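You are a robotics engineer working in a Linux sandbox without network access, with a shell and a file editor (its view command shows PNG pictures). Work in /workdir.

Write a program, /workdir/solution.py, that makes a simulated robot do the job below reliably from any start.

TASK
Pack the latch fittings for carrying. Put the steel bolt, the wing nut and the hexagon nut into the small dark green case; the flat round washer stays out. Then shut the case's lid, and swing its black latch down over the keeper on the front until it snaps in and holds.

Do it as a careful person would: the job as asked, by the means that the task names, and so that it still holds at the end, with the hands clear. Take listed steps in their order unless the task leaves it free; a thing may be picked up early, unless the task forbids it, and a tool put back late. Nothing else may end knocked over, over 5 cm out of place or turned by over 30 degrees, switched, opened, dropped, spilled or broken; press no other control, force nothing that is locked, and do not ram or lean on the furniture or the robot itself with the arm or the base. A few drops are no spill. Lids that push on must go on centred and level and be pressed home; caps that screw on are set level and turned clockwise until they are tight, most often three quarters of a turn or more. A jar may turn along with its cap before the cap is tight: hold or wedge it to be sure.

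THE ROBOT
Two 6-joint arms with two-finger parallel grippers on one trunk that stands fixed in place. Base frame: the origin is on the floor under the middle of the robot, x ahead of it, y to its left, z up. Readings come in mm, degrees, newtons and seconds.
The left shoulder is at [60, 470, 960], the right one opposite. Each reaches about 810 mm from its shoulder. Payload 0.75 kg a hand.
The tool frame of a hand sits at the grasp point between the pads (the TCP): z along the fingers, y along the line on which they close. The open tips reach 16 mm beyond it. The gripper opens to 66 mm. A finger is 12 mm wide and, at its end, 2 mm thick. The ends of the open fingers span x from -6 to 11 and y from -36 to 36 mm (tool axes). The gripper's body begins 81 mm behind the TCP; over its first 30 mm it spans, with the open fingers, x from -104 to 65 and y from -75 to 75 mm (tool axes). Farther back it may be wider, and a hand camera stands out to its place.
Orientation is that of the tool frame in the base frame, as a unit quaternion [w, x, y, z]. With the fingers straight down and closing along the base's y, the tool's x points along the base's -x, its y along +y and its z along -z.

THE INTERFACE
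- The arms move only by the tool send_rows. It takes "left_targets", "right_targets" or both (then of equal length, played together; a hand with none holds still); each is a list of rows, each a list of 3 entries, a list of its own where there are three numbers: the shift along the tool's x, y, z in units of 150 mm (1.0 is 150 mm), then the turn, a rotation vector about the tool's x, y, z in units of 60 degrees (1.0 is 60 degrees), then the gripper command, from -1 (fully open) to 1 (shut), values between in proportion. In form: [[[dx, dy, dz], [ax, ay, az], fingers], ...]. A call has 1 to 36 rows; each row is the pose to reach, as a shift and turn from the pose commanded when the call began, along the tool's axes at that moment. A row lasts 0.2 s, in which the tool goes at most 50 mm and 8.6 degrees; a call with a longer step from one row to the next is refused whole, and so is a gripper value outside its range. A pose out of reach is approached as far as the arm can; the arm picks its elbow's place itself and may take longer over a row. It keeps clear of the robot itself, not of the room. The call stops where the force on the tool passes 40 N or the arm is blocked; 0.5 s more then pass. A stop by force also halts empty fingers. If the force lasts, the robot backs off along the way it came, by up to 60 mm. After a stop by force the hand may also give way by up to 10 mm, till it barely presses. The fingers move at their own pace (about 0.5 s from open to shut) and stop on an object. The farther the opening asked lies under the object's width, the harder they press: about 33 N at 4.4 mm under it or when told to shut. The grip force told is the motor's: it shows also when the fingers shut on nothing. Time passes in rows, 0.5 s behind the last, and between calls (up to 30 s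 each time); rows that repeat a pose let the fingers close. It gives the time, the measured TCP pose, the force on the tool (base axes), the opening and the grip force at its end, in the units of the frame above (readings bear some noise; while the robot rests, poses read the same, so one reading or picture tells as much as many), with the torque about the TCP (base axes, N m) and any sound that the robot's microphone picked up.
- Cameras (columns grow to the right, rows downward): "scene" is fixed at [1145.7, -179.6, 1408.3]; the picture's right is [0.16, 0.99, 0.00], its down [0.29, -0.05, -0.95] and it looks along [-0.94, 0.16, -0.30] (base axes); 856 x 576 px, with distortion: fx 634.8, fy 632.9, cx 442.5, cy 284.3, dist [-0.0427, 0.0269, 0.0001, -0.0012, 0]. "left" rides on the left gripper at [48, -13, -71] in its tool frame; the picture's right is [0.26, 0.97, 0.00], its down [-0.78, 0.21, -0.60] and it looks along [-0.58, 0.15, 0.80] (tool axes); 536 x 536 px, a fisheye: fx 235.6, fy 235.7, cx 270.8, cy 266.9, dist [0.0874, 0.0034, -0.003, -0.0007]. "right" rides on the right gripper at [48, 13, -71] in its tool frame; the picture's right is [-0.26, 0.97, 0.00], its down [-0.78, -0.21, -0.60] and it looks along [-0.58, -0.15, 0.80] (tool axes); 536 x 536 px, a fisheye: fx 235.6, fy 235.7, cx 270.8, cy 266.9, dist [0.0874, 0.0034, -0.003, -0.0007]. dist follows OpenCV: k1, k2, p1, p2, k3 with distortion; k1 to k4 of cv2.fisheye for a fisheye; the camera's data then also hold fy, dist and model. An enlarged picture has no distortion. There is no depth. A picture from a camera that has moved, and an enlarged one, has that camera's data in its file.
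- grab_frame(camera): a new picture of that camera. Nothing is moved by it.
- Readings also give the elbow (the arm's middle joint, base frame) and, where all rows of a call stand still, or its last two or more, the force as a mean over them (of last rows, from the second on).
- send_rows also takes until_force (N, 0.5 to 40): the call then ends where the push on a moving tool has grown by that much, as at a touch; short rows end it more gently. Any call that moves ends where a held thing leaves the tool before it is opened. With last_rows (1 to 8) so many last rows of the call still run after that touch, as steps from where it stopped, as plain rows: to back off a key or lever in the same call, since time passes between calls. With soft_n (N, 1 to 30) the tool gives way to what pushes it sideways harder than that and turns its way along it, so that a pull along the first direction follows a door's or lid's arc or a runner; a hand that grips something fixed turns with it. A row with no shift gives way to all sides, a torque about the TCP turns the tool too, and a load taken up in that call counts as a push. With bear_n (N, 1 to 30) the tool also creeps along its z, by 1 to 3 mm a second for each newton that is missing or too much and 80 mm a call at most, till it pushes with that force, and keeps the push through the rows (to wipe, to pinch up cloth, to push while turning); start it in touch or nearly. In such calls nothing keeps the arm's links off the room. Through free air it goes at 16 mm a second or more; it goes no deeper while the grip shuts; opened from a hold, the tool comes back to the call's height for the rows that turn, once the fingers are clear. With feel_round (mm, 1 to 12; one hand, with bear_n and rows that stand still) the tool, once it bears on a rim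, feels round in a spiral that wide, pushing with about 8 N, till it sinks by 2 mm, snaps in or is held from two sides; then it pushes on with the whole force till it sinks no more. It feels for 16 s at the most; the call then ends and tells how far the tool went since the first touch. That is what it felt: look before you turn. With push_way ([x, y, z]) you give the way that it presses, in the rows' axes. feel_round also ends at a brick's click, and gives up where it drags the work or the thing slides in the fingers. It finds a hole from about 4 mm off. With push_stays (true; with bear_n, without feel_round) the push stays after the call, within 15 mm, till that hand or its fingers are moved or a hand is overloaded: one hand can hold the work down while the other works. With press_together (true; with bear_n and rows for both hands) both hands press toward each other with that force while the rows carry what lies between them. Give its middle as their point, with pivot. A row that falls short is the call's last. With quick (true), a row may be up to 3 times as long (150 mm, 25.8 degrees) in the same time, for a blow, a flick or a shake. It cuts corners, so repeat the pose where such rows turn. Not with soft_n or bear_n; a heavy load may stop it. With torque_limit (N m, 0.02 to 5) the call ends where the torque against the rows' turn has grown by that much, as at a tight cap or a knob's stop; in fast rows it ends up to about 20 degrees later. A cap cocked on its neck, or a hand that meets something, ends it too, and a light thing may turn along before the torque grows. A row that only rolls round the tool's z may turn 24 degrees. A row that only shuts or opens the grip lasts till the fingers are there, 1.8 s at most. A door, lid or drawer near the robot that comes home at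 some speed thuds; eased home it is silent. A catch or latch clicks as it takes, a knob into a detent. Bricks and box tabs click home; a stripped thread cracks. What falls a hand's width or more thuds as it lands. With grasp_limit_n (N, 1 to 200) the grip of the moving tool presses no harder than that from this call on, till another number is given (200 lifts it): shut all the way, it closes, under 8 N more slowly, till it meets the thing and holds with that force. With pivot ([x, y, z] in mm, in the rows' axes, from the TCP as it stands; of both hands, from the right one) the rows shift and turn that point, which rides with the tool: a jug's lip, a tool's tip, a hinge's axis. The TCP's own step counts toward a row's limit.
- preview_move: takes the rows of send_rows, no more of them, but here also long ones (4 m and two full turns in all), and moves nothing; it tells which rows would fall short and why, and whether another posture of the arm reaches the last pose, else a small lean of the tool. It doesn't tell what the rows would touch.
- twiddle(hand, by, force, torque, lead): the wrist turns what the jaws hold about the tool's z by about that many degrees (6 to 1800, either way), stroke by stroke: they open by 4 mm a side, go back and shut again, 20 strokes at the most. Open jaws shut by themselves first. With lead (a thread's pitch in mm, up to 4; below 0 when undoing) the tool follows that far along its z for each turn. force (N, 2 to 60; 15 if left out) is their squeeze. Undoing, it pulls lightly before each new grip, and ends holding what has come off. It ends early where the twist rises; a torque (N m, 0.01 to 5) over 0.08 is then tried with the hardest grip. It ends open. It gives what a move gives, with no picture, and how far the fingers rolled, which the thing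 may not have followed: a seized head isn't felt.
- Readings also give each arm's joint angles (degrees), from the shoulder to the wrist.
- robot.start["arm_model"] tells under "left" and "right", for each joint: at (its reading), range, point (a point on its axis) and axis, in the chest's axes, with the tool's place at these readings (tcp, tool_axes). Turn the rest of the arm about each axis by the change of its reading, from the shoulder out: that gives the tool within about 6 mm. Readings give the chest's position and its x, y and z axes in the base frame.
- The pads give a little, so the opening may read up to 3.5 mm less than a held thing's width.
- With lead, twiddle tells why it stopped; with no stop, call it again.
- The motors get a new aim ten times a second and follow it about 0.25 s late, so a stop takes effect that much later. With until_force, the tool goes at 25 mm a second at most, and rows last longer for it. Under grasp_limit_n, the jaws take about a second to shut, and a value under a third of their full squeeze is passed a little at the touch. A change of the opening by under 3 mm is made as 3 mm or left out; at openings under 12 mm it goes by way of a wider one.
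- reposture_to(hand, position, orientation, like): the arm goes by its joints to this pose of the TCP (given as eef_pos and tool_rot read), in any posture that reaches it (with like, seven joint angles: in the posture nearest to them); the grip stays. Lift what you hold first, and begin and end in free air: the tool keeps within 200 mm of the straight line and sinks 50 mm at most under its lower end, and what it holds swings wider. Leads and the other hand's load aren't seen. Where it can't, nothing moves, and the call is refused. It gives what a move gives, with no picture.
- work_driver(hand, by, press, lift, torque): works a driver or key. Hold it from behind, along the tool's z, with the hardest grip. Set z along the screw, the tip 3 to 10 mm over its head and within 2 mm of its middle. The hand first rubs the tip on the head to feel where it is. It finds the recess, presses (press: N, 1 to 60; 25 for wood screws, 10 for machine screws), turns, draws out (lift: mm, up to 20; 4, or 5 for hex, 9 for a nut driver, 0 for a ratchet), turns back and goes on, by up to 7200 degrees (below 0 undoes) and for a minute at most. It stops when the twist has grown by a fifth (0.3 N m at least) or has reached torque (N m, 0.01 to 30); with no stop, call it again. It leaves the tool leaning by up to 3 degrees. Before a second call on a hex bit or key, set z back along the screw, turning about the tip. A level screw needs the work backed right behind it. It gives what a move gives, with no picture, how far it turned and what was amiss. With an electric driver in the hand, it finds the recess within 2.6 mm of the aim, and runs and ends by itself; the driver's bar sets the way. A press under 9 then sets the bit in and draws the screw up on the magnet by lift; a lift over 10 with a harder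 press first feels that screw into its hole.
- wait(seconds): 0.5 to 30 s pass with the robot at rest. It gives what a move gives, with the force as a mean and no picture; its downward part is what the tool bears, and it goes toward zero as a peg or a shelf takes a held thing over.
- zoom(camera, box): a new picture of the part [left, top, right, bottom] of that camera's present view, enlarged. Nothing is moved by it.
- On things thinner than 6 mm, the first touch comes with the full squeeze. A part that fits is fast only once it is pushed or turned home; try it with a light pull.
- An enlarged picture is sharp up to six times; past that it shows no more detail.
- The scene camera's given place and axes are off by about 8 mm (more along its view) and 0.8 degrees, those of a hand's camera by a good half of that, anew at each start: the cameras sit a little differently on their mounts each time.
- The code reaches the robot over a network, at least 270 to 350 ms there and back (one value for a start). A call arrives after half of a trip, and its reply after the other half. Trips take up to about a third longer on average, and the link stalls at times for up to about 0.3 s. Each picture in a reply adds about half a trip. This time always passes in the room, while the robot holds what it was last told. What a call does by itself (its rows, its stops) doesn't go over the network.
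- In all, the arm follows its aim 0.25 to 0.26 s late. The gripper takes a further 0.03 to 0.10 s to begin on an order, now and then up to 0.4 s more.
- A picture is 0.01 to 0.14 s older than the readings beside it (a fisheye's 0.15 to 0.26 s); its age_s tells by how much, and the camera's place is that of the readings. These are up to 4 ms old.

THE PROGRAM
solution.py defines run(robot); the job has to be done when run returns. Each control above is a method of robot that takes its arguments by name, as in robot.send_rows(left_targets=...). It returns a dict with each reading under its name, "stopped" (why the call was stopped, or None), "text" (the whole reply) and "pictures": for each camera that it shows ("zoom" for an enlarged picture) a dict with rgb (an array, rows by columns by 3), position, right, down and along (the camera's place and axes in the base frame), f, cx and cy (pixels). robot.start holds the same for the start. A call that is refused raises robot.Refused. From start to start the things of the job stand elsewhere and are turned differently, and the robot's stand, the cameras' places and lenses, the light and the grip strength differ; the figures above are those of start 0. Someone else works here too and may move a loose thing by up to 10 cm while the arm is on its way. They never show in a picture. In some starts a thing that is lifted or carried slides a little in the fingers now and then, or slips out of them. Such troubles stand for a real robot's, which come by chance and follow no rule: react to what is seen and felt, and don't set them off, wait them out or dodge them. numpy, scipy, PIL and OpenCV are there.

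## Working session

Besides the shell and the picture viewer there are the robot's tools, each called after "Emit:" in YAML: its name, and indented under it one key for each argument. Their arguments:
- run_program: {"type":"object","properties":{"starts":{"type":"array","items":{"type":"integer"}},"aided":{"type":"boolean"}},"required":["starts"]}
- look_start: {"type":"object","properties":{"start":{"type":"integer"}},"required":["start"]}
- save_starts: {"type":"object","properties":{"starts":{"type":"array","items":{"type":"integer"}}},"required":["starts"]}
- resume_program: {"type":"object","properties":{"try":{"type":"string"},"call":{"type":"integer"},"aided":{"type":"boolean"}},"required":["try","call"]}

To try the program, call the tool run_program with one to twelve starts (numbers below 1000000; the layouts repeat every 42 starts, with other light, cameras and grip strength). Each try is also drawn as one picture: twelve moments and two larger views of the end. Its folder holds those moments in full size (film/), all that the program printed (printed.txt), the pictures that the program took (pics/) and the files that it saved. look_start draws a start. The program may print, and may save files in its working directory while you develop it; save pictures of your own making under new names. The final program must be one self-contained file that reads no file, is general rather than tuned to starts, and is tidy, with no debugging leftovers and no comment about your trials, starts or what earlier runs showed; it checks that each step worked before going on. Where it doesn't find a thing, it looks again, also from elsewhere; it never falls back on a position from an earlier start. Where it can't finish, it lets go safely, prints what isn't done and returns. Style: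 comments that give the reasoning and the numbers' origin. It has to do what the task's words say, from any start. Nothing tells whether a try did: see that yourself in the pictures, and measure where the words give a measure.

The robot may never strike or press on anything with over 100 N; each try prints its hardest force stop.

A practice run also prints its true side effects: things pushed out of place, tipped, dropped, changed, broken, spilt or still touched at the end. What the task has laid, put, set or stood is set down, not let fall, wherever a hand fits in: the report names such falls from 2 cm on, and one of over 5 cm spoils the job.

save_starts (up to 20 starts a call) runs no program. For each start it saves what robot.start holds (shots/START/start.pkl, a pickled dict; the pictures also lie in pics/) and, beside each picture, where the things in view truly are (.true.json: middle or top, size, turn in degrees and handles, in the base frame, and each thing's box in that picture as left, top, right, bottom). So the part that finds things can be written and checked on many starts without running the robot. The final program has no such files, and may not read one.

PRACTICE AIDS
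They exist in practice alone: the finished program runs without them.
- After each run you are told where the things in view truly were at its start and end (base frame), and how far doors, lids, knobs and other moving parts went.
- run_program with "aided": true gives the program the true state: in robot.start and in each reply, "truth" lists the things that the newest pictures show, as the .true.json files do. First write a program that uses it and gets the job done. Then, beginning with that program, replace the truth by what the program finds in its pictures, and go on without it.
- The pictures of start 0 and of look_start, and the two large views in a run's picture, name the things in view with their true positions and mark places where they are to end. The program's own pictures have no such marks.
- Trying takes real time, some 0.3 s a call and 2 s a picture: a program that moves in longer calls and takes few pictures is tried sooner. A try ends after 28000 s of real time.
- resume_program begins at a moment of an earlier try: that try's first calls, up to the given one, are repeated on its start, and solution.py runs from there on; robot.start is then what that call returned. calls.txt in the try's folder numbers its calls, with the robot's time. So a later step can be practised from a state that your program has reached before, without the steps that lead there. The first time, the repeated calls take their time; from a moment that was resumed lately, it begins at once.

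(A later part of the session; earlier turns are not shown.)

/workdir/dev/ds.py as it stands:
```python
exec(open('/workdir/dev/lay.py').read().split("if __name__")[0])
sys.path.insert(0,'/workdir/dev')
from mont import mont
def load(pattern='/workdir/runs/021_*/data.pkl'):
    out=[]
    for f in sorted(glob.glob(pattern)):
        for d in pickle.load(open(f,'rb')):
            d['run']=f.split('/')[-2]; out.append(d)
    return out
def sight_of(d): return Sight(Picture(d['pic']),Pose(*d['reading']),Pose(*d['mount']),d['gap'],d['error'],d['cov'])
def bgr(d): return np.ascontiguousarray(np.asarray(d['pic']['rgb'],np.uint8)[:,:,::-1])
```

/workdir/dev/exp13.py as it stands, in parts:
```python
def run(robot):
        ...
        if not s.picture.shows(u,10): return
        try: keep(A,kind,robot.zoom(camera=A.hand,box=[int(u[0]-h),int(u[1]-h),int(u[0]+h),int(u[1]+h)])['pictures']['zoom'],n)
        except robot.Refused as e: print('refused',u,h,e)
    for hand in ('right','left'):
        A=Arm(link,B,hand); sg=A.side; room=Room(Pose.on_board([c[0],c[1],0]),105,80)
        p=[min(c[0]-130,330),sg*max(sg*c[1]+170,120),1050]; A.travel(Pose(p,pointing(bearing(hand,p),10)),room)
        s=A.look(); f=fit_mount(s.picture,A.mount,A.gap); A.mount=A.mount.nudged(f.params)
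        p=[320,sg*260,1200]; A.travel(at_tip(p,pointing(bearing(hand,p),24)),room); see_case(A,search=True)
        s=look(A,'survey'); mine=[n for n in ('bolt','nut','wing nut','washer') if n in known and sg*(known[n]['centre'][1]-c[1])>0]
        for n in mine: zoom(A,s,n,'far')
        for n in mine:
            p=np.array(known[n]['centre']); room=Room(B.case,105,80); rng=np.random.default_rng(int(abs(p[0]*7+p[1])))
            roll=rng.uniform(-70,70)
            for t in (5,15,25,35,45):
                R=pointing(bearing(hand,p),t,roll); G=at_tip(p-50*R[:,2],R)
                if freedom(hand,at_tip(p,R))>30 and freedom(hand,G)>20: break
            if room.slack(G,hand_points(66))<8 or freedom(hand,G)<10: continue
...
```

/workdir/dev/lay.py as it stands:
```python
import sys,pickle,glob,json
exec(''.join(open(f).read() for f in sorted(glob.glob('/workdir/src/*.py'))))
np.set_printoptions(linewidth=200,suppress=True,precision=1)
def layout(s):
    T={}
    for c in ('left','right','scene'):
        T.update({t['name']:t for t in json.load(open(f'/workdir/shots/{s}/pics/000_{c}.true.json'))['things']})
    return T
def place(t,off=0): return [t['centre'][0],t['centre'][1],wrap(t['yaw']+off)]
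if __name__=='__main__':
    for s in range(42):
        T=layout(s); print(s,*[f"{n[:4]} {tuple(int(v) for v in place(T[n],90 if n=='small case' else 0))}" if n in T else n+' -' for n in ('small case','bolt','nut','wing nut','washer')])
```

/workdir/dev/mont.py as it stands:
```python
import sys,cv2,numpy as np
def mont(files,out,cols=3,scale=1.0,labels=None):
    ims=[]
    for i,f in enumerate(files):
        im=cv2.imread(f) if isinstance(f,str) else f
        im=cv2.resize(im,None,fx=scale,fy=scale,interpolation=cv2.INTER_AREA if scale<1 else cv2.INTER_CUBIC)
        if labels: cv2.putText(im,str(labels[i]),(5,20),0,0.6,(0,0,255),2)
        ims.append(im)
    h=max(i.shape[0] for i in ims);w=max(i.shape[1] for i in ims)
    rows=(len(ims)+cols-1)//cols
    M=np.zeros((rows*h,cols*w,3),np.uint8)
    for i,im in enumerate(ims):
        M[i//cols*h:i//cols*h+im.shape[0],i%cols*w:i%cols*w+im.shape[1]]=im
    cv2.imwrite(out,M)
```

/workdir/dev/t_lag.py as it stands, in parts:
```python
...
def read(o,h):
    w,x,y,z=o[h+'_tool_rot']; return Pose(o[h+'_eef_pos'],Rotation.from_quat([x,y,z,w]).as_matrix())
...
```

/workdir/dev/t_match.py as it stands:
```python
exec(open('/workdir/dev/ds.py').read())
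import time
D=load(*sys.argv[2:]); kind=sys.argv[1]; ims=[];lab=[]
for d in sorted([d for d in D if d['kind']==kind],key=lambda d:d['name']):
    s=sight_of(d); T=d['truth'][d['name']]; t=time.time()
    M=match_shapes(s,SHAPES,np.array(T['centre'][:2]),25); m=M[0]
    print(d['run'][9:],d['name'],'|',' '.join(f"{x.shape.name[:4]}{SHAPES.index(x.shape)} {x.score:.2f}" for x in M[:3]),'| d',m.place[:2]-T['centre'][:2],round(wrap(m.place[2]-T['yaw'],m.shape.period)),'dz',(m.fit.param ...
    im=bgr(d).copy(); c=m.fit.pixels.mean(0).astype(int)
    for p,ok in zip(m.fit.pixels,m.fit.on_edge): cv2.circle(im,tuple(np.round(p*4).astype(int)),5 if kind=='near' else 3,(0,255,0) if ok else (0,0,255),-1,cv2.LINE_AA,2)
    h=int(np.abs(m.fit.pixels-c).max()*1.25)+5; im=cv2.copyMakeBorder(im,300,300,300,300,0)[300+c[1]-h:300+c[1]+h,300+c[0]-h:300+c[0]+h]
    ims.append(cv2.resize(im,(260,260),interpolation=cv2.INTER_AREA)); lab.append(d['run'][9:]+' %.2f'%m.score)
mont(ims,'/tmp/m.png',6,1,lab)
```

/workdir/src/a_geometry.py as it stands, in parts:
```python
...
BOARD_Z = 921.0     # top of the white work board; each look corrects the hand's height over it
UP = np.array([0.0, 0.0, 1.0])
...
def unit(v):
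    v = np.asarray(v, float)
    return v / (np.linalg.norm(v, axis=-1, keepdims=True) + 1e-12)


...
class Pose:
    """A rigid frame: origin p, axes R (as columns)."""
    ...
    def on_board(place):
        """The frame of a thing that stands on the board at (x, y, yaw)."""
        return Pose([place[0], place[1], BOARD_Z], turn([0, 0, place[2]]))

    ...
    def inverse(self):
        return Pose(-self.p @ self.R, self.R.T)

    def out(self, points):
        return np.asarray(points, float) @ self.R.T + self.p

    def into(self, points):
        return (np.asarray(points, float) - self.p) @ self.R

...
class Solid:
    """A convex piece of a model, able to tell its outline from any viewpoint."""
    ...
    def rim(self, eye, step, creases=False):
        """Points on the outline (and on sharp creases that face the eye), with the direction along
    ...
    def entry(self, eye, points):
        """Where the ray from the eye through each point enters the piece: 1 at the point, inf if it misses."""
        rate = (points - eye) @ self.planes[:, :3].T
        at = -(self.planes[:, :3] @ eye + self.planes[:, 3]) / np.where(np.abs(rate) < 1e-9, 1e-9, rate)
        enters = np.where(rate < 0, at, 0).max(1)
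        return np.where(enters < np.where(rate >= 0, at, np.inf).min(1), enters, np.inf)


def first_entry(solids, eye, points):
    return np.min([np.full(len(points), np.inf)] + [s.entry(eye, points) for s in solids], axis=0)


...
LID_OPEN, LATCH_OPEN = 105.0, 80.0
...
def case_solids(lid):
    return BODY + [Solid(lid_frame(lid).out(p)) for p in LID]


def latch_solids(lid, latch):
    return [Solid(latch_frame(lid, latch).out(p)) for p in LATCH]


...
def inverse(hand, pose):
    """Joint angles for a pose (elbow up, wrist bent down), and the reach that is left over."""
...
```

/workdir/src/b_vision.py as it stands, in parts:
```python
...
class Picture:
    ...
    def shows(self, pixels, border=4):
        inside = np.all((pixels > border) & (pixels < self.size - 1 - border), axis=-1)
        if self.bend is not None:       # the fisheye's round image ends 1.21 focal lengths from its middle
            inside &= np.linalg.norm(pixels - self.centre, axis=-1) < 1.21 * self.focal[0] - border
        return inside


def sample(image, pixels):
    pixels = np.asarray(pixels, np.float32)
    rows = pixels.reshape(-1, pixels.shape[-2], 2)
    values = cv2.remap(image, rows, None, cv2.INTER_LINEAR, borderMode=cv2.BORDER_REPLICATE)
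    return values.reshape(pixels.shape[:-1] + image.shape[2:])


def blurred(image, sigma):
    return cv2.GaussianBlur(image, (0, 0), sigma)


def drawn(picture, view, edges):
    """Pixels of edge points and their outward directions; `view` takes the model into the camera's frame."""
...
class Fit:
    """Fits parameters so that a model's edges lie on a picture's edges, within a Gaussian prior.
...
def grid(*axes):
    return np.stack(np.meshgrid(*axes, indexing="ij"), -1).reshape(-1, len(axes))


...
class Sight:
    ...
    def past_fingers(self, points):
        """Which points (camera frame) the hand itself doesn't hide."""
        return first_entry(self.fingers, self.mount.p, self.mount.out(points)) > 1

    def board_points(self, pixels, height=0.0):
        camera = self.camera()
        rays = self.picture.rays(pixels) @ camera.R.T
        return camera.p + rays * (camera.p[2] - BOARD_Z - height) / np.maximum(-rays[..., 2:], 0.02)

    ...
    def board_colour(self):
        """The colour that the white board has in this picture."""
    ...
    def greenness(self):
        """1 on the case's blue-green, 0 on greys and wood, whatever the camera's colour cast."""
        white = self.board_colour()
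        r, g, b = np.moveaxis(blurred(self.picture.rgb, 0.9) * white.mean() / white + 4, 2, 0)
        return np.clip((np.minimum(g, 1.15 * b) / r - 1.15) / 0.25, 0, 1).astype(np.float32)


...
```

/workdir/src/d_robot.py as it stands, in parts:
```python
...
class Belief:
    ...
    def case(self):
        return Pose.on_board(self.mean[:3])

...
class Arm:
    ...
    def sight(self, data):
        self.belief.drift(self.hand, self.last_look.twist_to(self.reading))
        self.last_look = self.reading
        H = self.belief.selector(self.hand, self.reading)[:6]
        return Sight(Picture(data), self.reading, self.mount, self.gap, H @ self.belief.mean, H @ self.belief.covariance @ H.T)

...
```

View /tmp/m2.png

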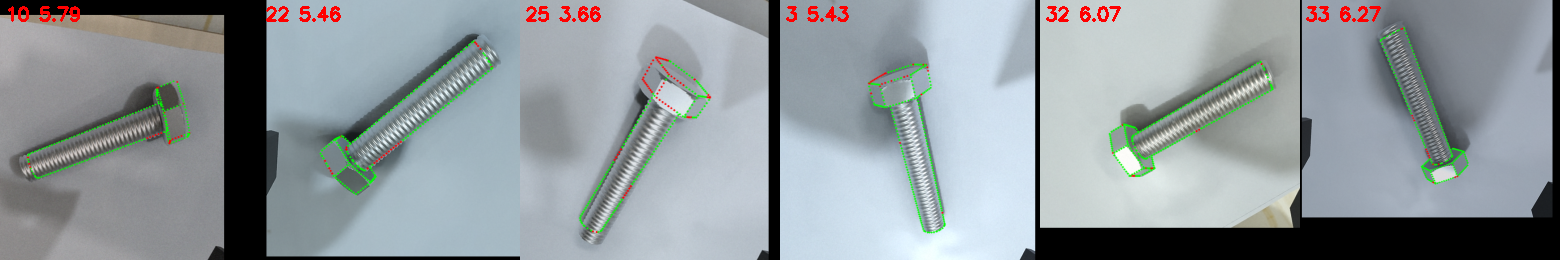

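```bash
cd /workdir && cat > src/b_x_parts.py <<'E'


# ---------------------------------------------------------------------------
# The fittings: their shapes, and finding them in pictures
# ---------------------------------------------------------------------------

def circle(radius, z, count=24):
    a = np.linspace(0, 2 * np.pi, count, endpoint=False)
    return np.c_[radius * np.cos(a), radius * np.sin(a), np.full(count, z)]


def hexagon(across_flats, z):
    return circle(across_flats / np.sqrt(3), z, 6)


class Shape:
    """A fitting in one of the ways it can rest.

    It is built round the z axis from convex pieces and a bore (radius, length), then turned by `lean`
    and set on z = 0, with the point `grip_at` up its axis over the origin. There it is gripped along
    y, where it is `width` wide. It looks the same every `period` degrees of yaw.
    """

    def __init__(self, name, pieces, bore, lean, grip_at, width, period, toppled=False):
        R = Rotation.from_euler("xyz", lean, degrees=True).as_matrix()
        drop = min((piece @ R.T)[:, 2].min() for piece in pieces)
        self.name, self.bore, self.width, self.period, self.toppled = name, bore, width, period, toppled
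        self.frame = Pose(-np.r_[grip_at * R[:2, 2], drop], R)
        self.solids = [Solid(self.frame.out(piece)) for piece in pieces]
        self.points = np.concatenate([solid.points for solid in self.solids])
        self.middle = self.frame.out(grip_at * UP)
        self.sides = tuple(np.c_[self.points.min(0), self.points.max(0)].ravel())

    def edges(self, eye, step):
        """The edges that show from this viewpoint, as an array of (point, along, outward)."""
        found = [np.stack(solid.rim(eye, step, creases=True), 1) for solid in self.solids]
        if self.bore:
            radius, length = self.bore
            outward = circle(1, 0, int(2 * np.pi * radius / step))
            mouth = length * (self.frame.into(eye)[2] > length / 2)
            found.append(np.stack([self.frame.out(radius * outward + mouth * UP),
                                   np.cross(UP, outward) @ self.frame.R.T, outward @ self.frame.R.T], 1))
        found = np.concatenate(found)
        return found[first_entry(self.solids, eye, found[:, 0] + 0.3 * unit(eye - found[:, 0])) > 1]


# Sizes from enlarged pictures: an M10 bolt and nut, a wing nut 38 mm across and a washer 24 mm across.
BOLT = [np.r_[hexagon(17, 0), hexagon(17, 6.4)], np.r_[circle(4.7, 6.4), circle(4.7, 57.3)]]
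NUT = [np.r_[hexagon(17, 0.4), hexagon(17, 7.7)]]
WING = np.r_[[(5.4, 9.1), (7.2, 1.5)], circle(3.7, 0, 16)[:, :2] + 15.3]
WING_NUT = [np.r_[circle(8, 0), circle(6, 8.5)]] + [
    np.array([(side * x, y, z) for x, z in WING for y in (-1.1, 1.1)]) for side in (1, -1)]
WASHER = [np.r_[circle(12.1, 0), circle(12.1, 2.5)]]
SHAPES = [Shape("bolt", BOLT, None, [94.5, 0, 90], 22, 10, 360),       # gripped at its centre of gravity
          Shape("wing nut", WING_NUT, (3.85, 8.5), [0, 0, 0], 5, 14, 180),
          Shape("wing nut", WING_NUT, (3.85, 8.5), [105, 0, 0], 5, 11, 360, toppled=True),
          Shape("nut", NUT, (4.35, 8.1), [0, 0, 0], 4, 17, 60),
          Shape("nut", NUT, (4.35, 8.1), [90, 0, 0], 4, 8, 180, toppled=True),
          Shape("washer", WASHER, (6.4, 2.5), [0, 0, 0], 1, 24, 1)]


class Relief:
    """How much each spot of an enlarged picture looks like an edge of a given direction, from 0 to 1."""

    def __init__(self, picture, per_mm, blur):
        tone = blurred(np.log(picture.rgb.mean(2) + 10), blur * per_mm)
        # In units of the slope that a step of 10 % in brightness has after this blur.
        self.slope = np.dstack(np.gradient(tone)[::-1]) * (2.5 * blur * per_mm / 0.1)

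    @staticmethod
    def rate(slope, normal):
        across = np.abs(np.sum(slope * normal, -1))
        along = np.abs(slope[..., 0] * normal[..., 1] - slope[..., 1] * normal[..., 0])
        return np.clip((across - 1.5 * along) / (0.5 + across), 0, 1)


class Part:
    """A shape fitted to an enlarged picture. Its score grows with the share of its edges that the
    picture bears out and with their length: the right shape gets 3.5 to 7, wrong ones under 3."""
    SURE = 3.2

    def __init__(self, sight, relief, per_mm, shape, start):
        def edges_of(params):
            view = sight.view(params)
            edges = shape.edges(view.inverse().p, 1.0)
            return edges[sight.past_fingers(view.out(edges[:, 0]))]

        def strength(at, normal):
            return np.sqrt(4 * np.abs(np.sum(sample(relief.slope, at) * normal, -1)))

        prior, covariance = np.r_[sight.error, start], np.diag(np.r_[np.zeros(6), 50, 50, 30] ** 2.0)
        covariance[:6, :6] = sight.covariance
        self.fit = Fit(sight.picture, sight.view, edges_of, strength, prior, covariance, prior,
                       per_mm * np.array([1.2, 0.9, 0.7, 0.6]), worth=8)
        self.shape, self.name, self.place, self.score = shape, shape.name, self.fit.params[6:], 0.0
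        edges = edges_of(self.fit.params)
        if self.fit.found and len(edges):
            at, normal = drawn(sight.picture, sight.view(self.fit.params), edges)
            rates = relief.rate(sample(relief.slope, at), normal) * sight.picture.shows(at)
            # Chance alone gives a rate of 0.1. The plain outlines of toppled parts match by chance more often.
            self.score = float((rates.mean() - 0.1) * np.sqrt(len(rates))) - 0.8 * shape.toppled

    @property
    def block(self):
        return Pose.on_board(self.place), self.shape.sides


def match_shapes(sight, shapes, around, reach):
    """Each shape at its best place within `reach` mm of a spot on the board, the best one first."""
    picture, camera = sight.picture, sight.camera()
    per_mm = picture.focal[0] / np.linalg.norm(camera.p - [*around, BOARD_Z])
    coarse, fine = Relief(picture, per_mm, 0.55), Relief(picture, per_mm, 0.3)     # coarse smooths a thread away
    # The search runs at 2 pixels a millimetre, on one map for each of 12 edge directions.
    scale, span, margin = 2 / per_mm, int(2 * reach), int(2 * reach) + 150
    slope = cv2.resize(coarse.slope, None, fx=scale, fy=scale, interpolation=cv2.INTER_AREA)
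    maps = [np.pad(cv2.dilate(Relief.rate(slope, normal).astype(np.float32), np.ones((2, 2))), margin)
            for normal in circle(1, 0, 24)[:12, :2]]
    parts = []
    for shape in shapes:
        best, is_bolt = (-1, None), shape.name == "bolt"
        for yaw in np.arange(0, shape.period, 4 if is_bolt else 7.5):
            view = camera.inverse() @ Pose.on_board([*around, yaw])
            at, normal = drawn(picture, view, shape.edges(view.inverse().p, 1.5))
            corners = np.round((at + 0.5) * scale).astype(int) + margin - span
            corners = np.clip(corners, 0, np.array(maps[0].shape[::-1]) - 2 * span - 1)
            kinds = np.round(np.degrees(np.arctan2(normal[:, 1], normal[:, 0])) / 15).astype(int) % 12
            score = sum(maps[k][y:y + 2 * span + 1, x:x + 2 * span + 1] for (x, y), k in zip(corners, kinds)) / len(at)
            if score.max() > best[0]:
                shift = (np.array(np.unravel_index(score.argmax(), score.shape))[::-1] - span) / scale
                spot = sight.board_points(picture.pixels(view.out(shape.middle)) + shift, shape.middle[2])
                best = (score.max(), [*spot[:2], yaw])
        parts.append(Part(sight, coarse if is_bolt else fine, per_mm, shape, best[1]))
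    return sorted(parts, key=lambda part: -part.score)


class BoardMap:
    """A wide picture redrawn as a map of the board's plane, with what is white board and what is hidden."""
    CELL, CORNER, SIZE = 1.5, np.array([150.0, -500.0]), (450, 610)     # covers all that the arms can reach

    def __init__(self, sight, case, lid):
        points = np.c_[self.CORNER + self.CELL * grid(*map(np.arange, self.SIZE)), np.full(np.prod(self.SIZE), BOARD_Z)]
        points = points.reshape(*self.SIZE, 3)
        pixels = sight.pixels(points)
        colour = sample(sight.picture.rgb, pixels) / sight.board_colour()
        self.tone = np.log(colour.mean(2) + 0.05)

        few, eye = points[1::3, 1::3], sight.camera()
        clear = first_entry(case_solids(lid) + latch_solids(lid, LATCH_OPEN), case.into(eye.p), case.into(few.reshape(-1, 3))) > 1
        clear &= sight.past_fingers(eye.into(few.reshape(-1, 3)))
        clear = cv2.resize(clear.reshape(few.shape[:2]).astype(np.uint8), self.SIZE[::-1], interpolation=cv2.INTER_NEAREST)
        self.clear = (cv2.erode(clear, np.ones((5, 5))) > 0) & sight.picture.shows(pixels)
        # Shadows darken the board to about half and leave it grey; the bench round it is wood.
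        tint = blurred(np.log(colour + 0.05) - self.tone[..., None], 1.0)
        self.white = self.clear & (np.abs(tint).max(2) < 0.07) & (self.tone > np.log(0.4))

    def cells(self, points):
        return ((np.asarray(points)[..., :2] - self.CORNER) / self.CELL)[..., ::-1]

    def white_share(self, spot, radius):
        """The white share of what shows of a circle on the board, and the share of it that shows."""
        ring = self.cells(spot[:2] + circle(radius, 0, 36)[:, :2])
        white, clear = (sample(mask.astype(np.float32), ring).mean() for mask in (self.white, self.clear))
        return white / max(clear, 0.01), clear

    def marks(self):
        """Places where something small stands out from white board all round it, the plainest first."""
        level = np.clip(160 + 100 * self.tone, 0, 255).astype(np.uint8)
        odd = np.abs(level.astype(np.float32) - cv2.medianBlur(level, 25)) / 100
        odd = blurred(np.clip(odd - 0.03, 0, 0.3) * self.clear, 4.0)
        peaks = np.argwhere((odd == cv2.dilate(odd, np.ones((21, 21)))) & (odd > 0.012))
        peaks = peaks[np.argsort(-odd[tuple(peaks.T)])]
        return [spot for spot in self.CORNER + self.CELL * peaks
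                if min(self.white_share(spot, radius)[0] for radius in (24, 40)) > 0.6]
E
sed -i 's/M=match_shapes/M=match_shapes/' dev/t_match.py
cat > dev/t_marks.py <<'E'
exec(open('/workdir/dev/ds.py').read())
import time
D=[d for d in load() if d['kind']=='survey']; ims=[];lab=[]
for d in D:
    s=sight_of(d); t=time.time(); b=BoardMap(s,Pose.on_board(d['case']),105); M=b.marks()
    T={n:np.array(d['truth'][n]['centre'][:2]) for n in ('bolt','nut','wing nut','washer') if n in d['truth']}
    lab_=[min(T,key=lambda n:np.linalg.norm(T[n]-m)) for m in M]
    print(d['run'][9:],d['hand'],[f"{l[:4]}{np.linalg.norm(T[l]-m):.0f}" if np.linalg.norm(T[l]-m)<45 else '?' for l,m in zip(lab_,M)],f'{time.time()-t:.1f}')
    im=cv2.cvtColor(np.clip(np.exp(b.tone)*170,0,255).astype(np.uint8),cv2.COLOR_GRAY2BGR); im[~b.white,0]//=2; im[~b.clear,1]//=2
    for m in M: cv2.circle(im,tuple(b.cells(m).astype(int)),14,(0,0,255),2)
    ims.append(im[::-1,::-1].copy()); lab.append(d['run'][9:]+d['hand'])
mont(ims,'/tmp/m.png',4,.62,lab)
E
python dev/t_marks.py
```

```text
10 right ['bolt33', 'bolt26', 'wing19', '?', '?', '?', '?', '?', '?', '?', '?', '?', '?', '?', '?', '?', 'wash22', '?', '?', '?', '?', '?', '?', '?'] 0.3
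10 left ['?', '?', 'nut11', '?', '?', '?', '?', 'bolt24', '?', 'bolt15', '?', '?', '?', '?', '?', '?', '?', '?', '?', '?'] 0.3
22 right ['wing19', 'nut40', '?', '?', '?', '?', '?', '?', '?', '?', '?', '?', 'wash21', '?', '?', '?', '?', '?', '?', '?', '?', '?', '?', '?'] 0.3
22 left ['?', '?', '?', '?', 'bolt23', '?', 'nut10', '?', '?', '?', '?', '?', '?', '?', '?', '?', '?'] 0.2
25 right ['bolt28', '?', '?', 'wing5', '?', '?', '?', '?', 'nut24', '?', '?', '?', '?', '?', '?', '?', 'wash4', '?', '?', '?', '?', '?', '?', '?'] 0.2
25 left ['?', '?', '?', '?', '?', 'nut3', '?', '?', 'bolt23', '?', 'bolt18', '?', '?', '?', '?', '?', '?', '?', '?', '?', '?', '?', '?', 'wing29'] 0.2
3 right ['?', 'wing4', '?', 'bolt27', '?', '?', '?', '?', '?', '?', 'wash6', '?', '?', '?', '?', '?', '?', '?', '?', '?', '?', '?', '?', '?', '?'] 0.2
3 left ['?', '?', '?', 'nut2', '?', 'bolt22', '?', '?', '?', '?', '?', '?', '?', '?', '?', '?', '?', '?', '?', '?', '?'] 0.2
32 right ['?', 'wing1', '?', '?', 'nut13', '?', '?', '?', '?', 'wash14', '?'] 0.2
32 left ['?', '?', '?', 'wing10', 'wash16', '?', 'bolt37', '?', 'bolt12', 'wing36', '?', '?', '?', '?', '?', '?', '?', '?', '?', '?', '?', '?', '?', '?'] 0.2
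33 right ['?', '?', 'wing3', '?', '?', '?', '?', '?', 'wash13', '?', '?', '?', '?', '?', 'wash44', '?', '?', '?', '?', '?', '?'] 0.2
33 left ['?', '?', '?', 'bolt20', 'wing7', '?', '?', 'nut2', '?', '?', '?', '?', '?', '?', 'wing39', '?', '?', '?'] 0.2
8 right ['?', '?', 'bolt15', 'wing6', '?', '?', '?', '?', 'nut8', '?', '?', 'wash24', '?', '?', '?', 'wash44', '?', '?', '?', '?', '?', '?', '?', '?'] 0.2
8 left ['?', '?', 'wing14', 'nut12', '?', 'bolt20', 'bolt10', '?', '?', '?', '?', '?', '?', '?', '?', '?', '?', '?', '?', 'wash19', '?', '?'] 0.2
```

View /tmp/m.png

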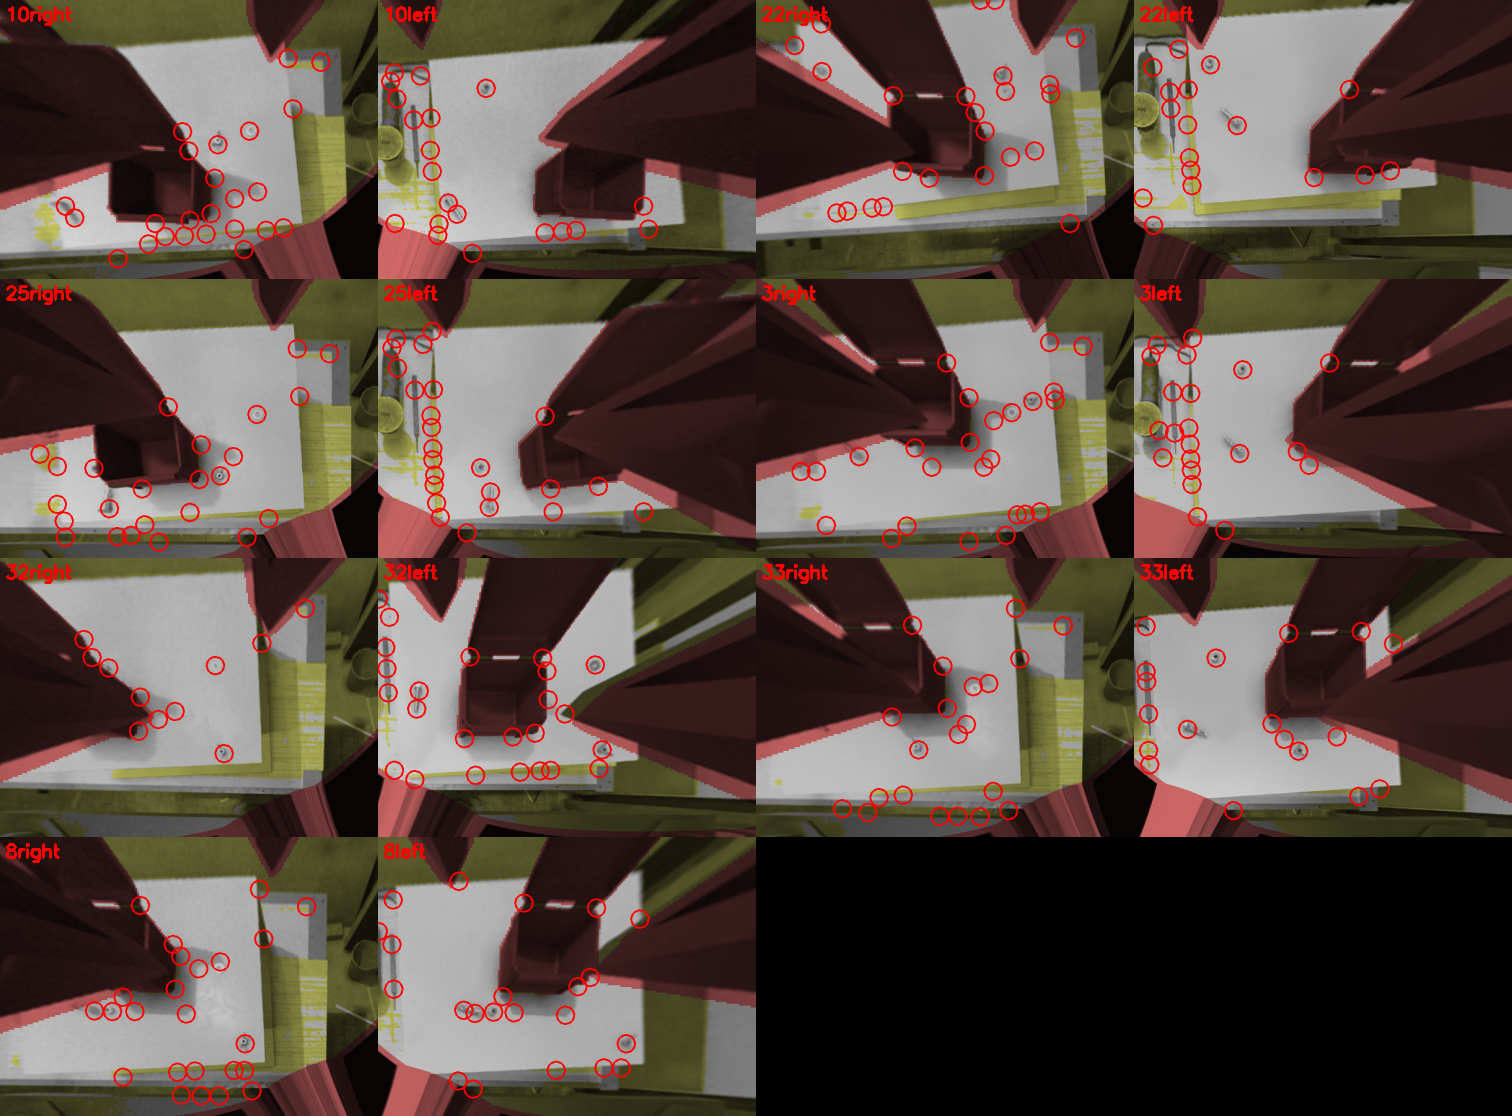

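```bash
cd /workdir && python - <<'E'
s=open('src/b_x_parts.py').read()
i=s.index("    def marks(self):")
s=s[:i]+'''    def marks(self):
        """Places where something small lies on plain white board, the clearest first. A small thing
        has slopes of brightness in every direction; the edge of a shadow or of the board has one."""
        dx, dy = (slope * self.clear for slope in np.gradient(blurred(self.tone, 0.7)))
        xx, yy, xy = (blurred(product, 4.0) for product in (dx * dx, dy * dy, dx * dy))
        weakest = np.sqrt(np.maximum((xx + yy) / 2 - np.hypot((xx - yy) / 2, xy), 0))
        busy, found = np.hypot(dx, dy), []
        for peak in np.argwhere((weakest == cv2.dilate(weakest, np.ones((21, 21)))) & (weakest > 0.012)):
            spot = self.CORNER + self.CELL * peak
            rings = spot + np.concatenate([circle(radius, 0, 60)[:, :2] for radius in (24, 32, 40, 48)])
            clear, white, around = (sample(layer.astype(np.float32), self.cells(rings))
                                    for layer in (self.clear, self.white, busy))
            if clear.mean() > 0.3 and white.sum() > 0.6 * clear.sum():
                clearness = weakest[tuple(peak)] / (0.005 + np.percentile(around[clear > 0.5], 85))
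                found.append((clearness * white.sum() / clear.sum(), spot))
        return [spot for clearness, spot in sorted(found, key=lambda entry: -entry[0]) if clearness > 0.45]
'''
s=s.replace("cv2.erode(clear, np.ones((5, 5)))","cv2.erode(clear, np.ones((7, 7)))")
s=s.replace("""        # Shadows darken""","""        self.clear &= blurred(cv2.dilate(sample(sight.greenness(), pixels), np.ones((7, 7))), 1.0) < 0.3
        # Shadows darken""")
open('src/b_x_parts.py','w').write(s)
E
python dev/t_marks.py
```

```text
10 right ['wing20', 'wash17', '?', 'bolt33', '?', '?', '?', '?', '?', '?', '?', '?'] 0.4
10 left ['nut13', 'bolt26', 'bolt32', '?', '?', '?', '?', '?', '?', '?'] 0.3
22 right ['nut38', 'wing26', 'wash24', '?', '?', '?', '?', '?', '?', '?'] 0.3
22 left ['nut8', 'bolt22', '?', 'bolt25', '?', '?', '?', '?', '?', '?', '?', '?', '?', '?'] 0.3
25 right ['nut24', 'wing8', 'wash7', '?', '?', 'bolt32', '?', '?', '?', 'bolt11', '?', '?', '?', '?', '?', '?'] 0.3
25 left ['nut4', '?', 'bolt30', '?', '?', '?', '?', '?', '?', 'bolt27', '?', '?', '?'] 0.3
3 right ['wing9', '?', 'bolt36', 'wash7', '?', '?', '?', '?', '?', '?', '?', '?'] 0.3
3 left ['nut5', '?', 'bolt6', '?', '?', '?', '?', '?', '?', '?', '?', '?', '?', '?', '?', '?'] 0.3
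32 right ['wing8', 'wash16', 'nut15', '?', '?', '?', '?', '?'] 0.3
32 left ['wash19', '?', '?', '?', 'bolt18', 'wing11', '?', '?', '?', '?', '?', '?', '?', 'wing35', '?', '?'] 0.3
33 right ['wing9', '?', 'wash11', '?', '?', '?', '?'] 0.3
33 left ['nut5', 'wing10', 'bolt22', 'bolt12', '?', '?', '?', '?', '?', '?', '?', '?', '?', '?', '?'] 0.3
8 right ['wing6', 'wash11', 'nut12', '?', 'bolt12', '?', '?', '?'] 0.3
8 left ['bolt25', 'nut17', '?', 'wing20', '?', 'bolt16', '?', '?', '?', '?', '?', '?', '?', '?', '?', '?'] 0.3
```

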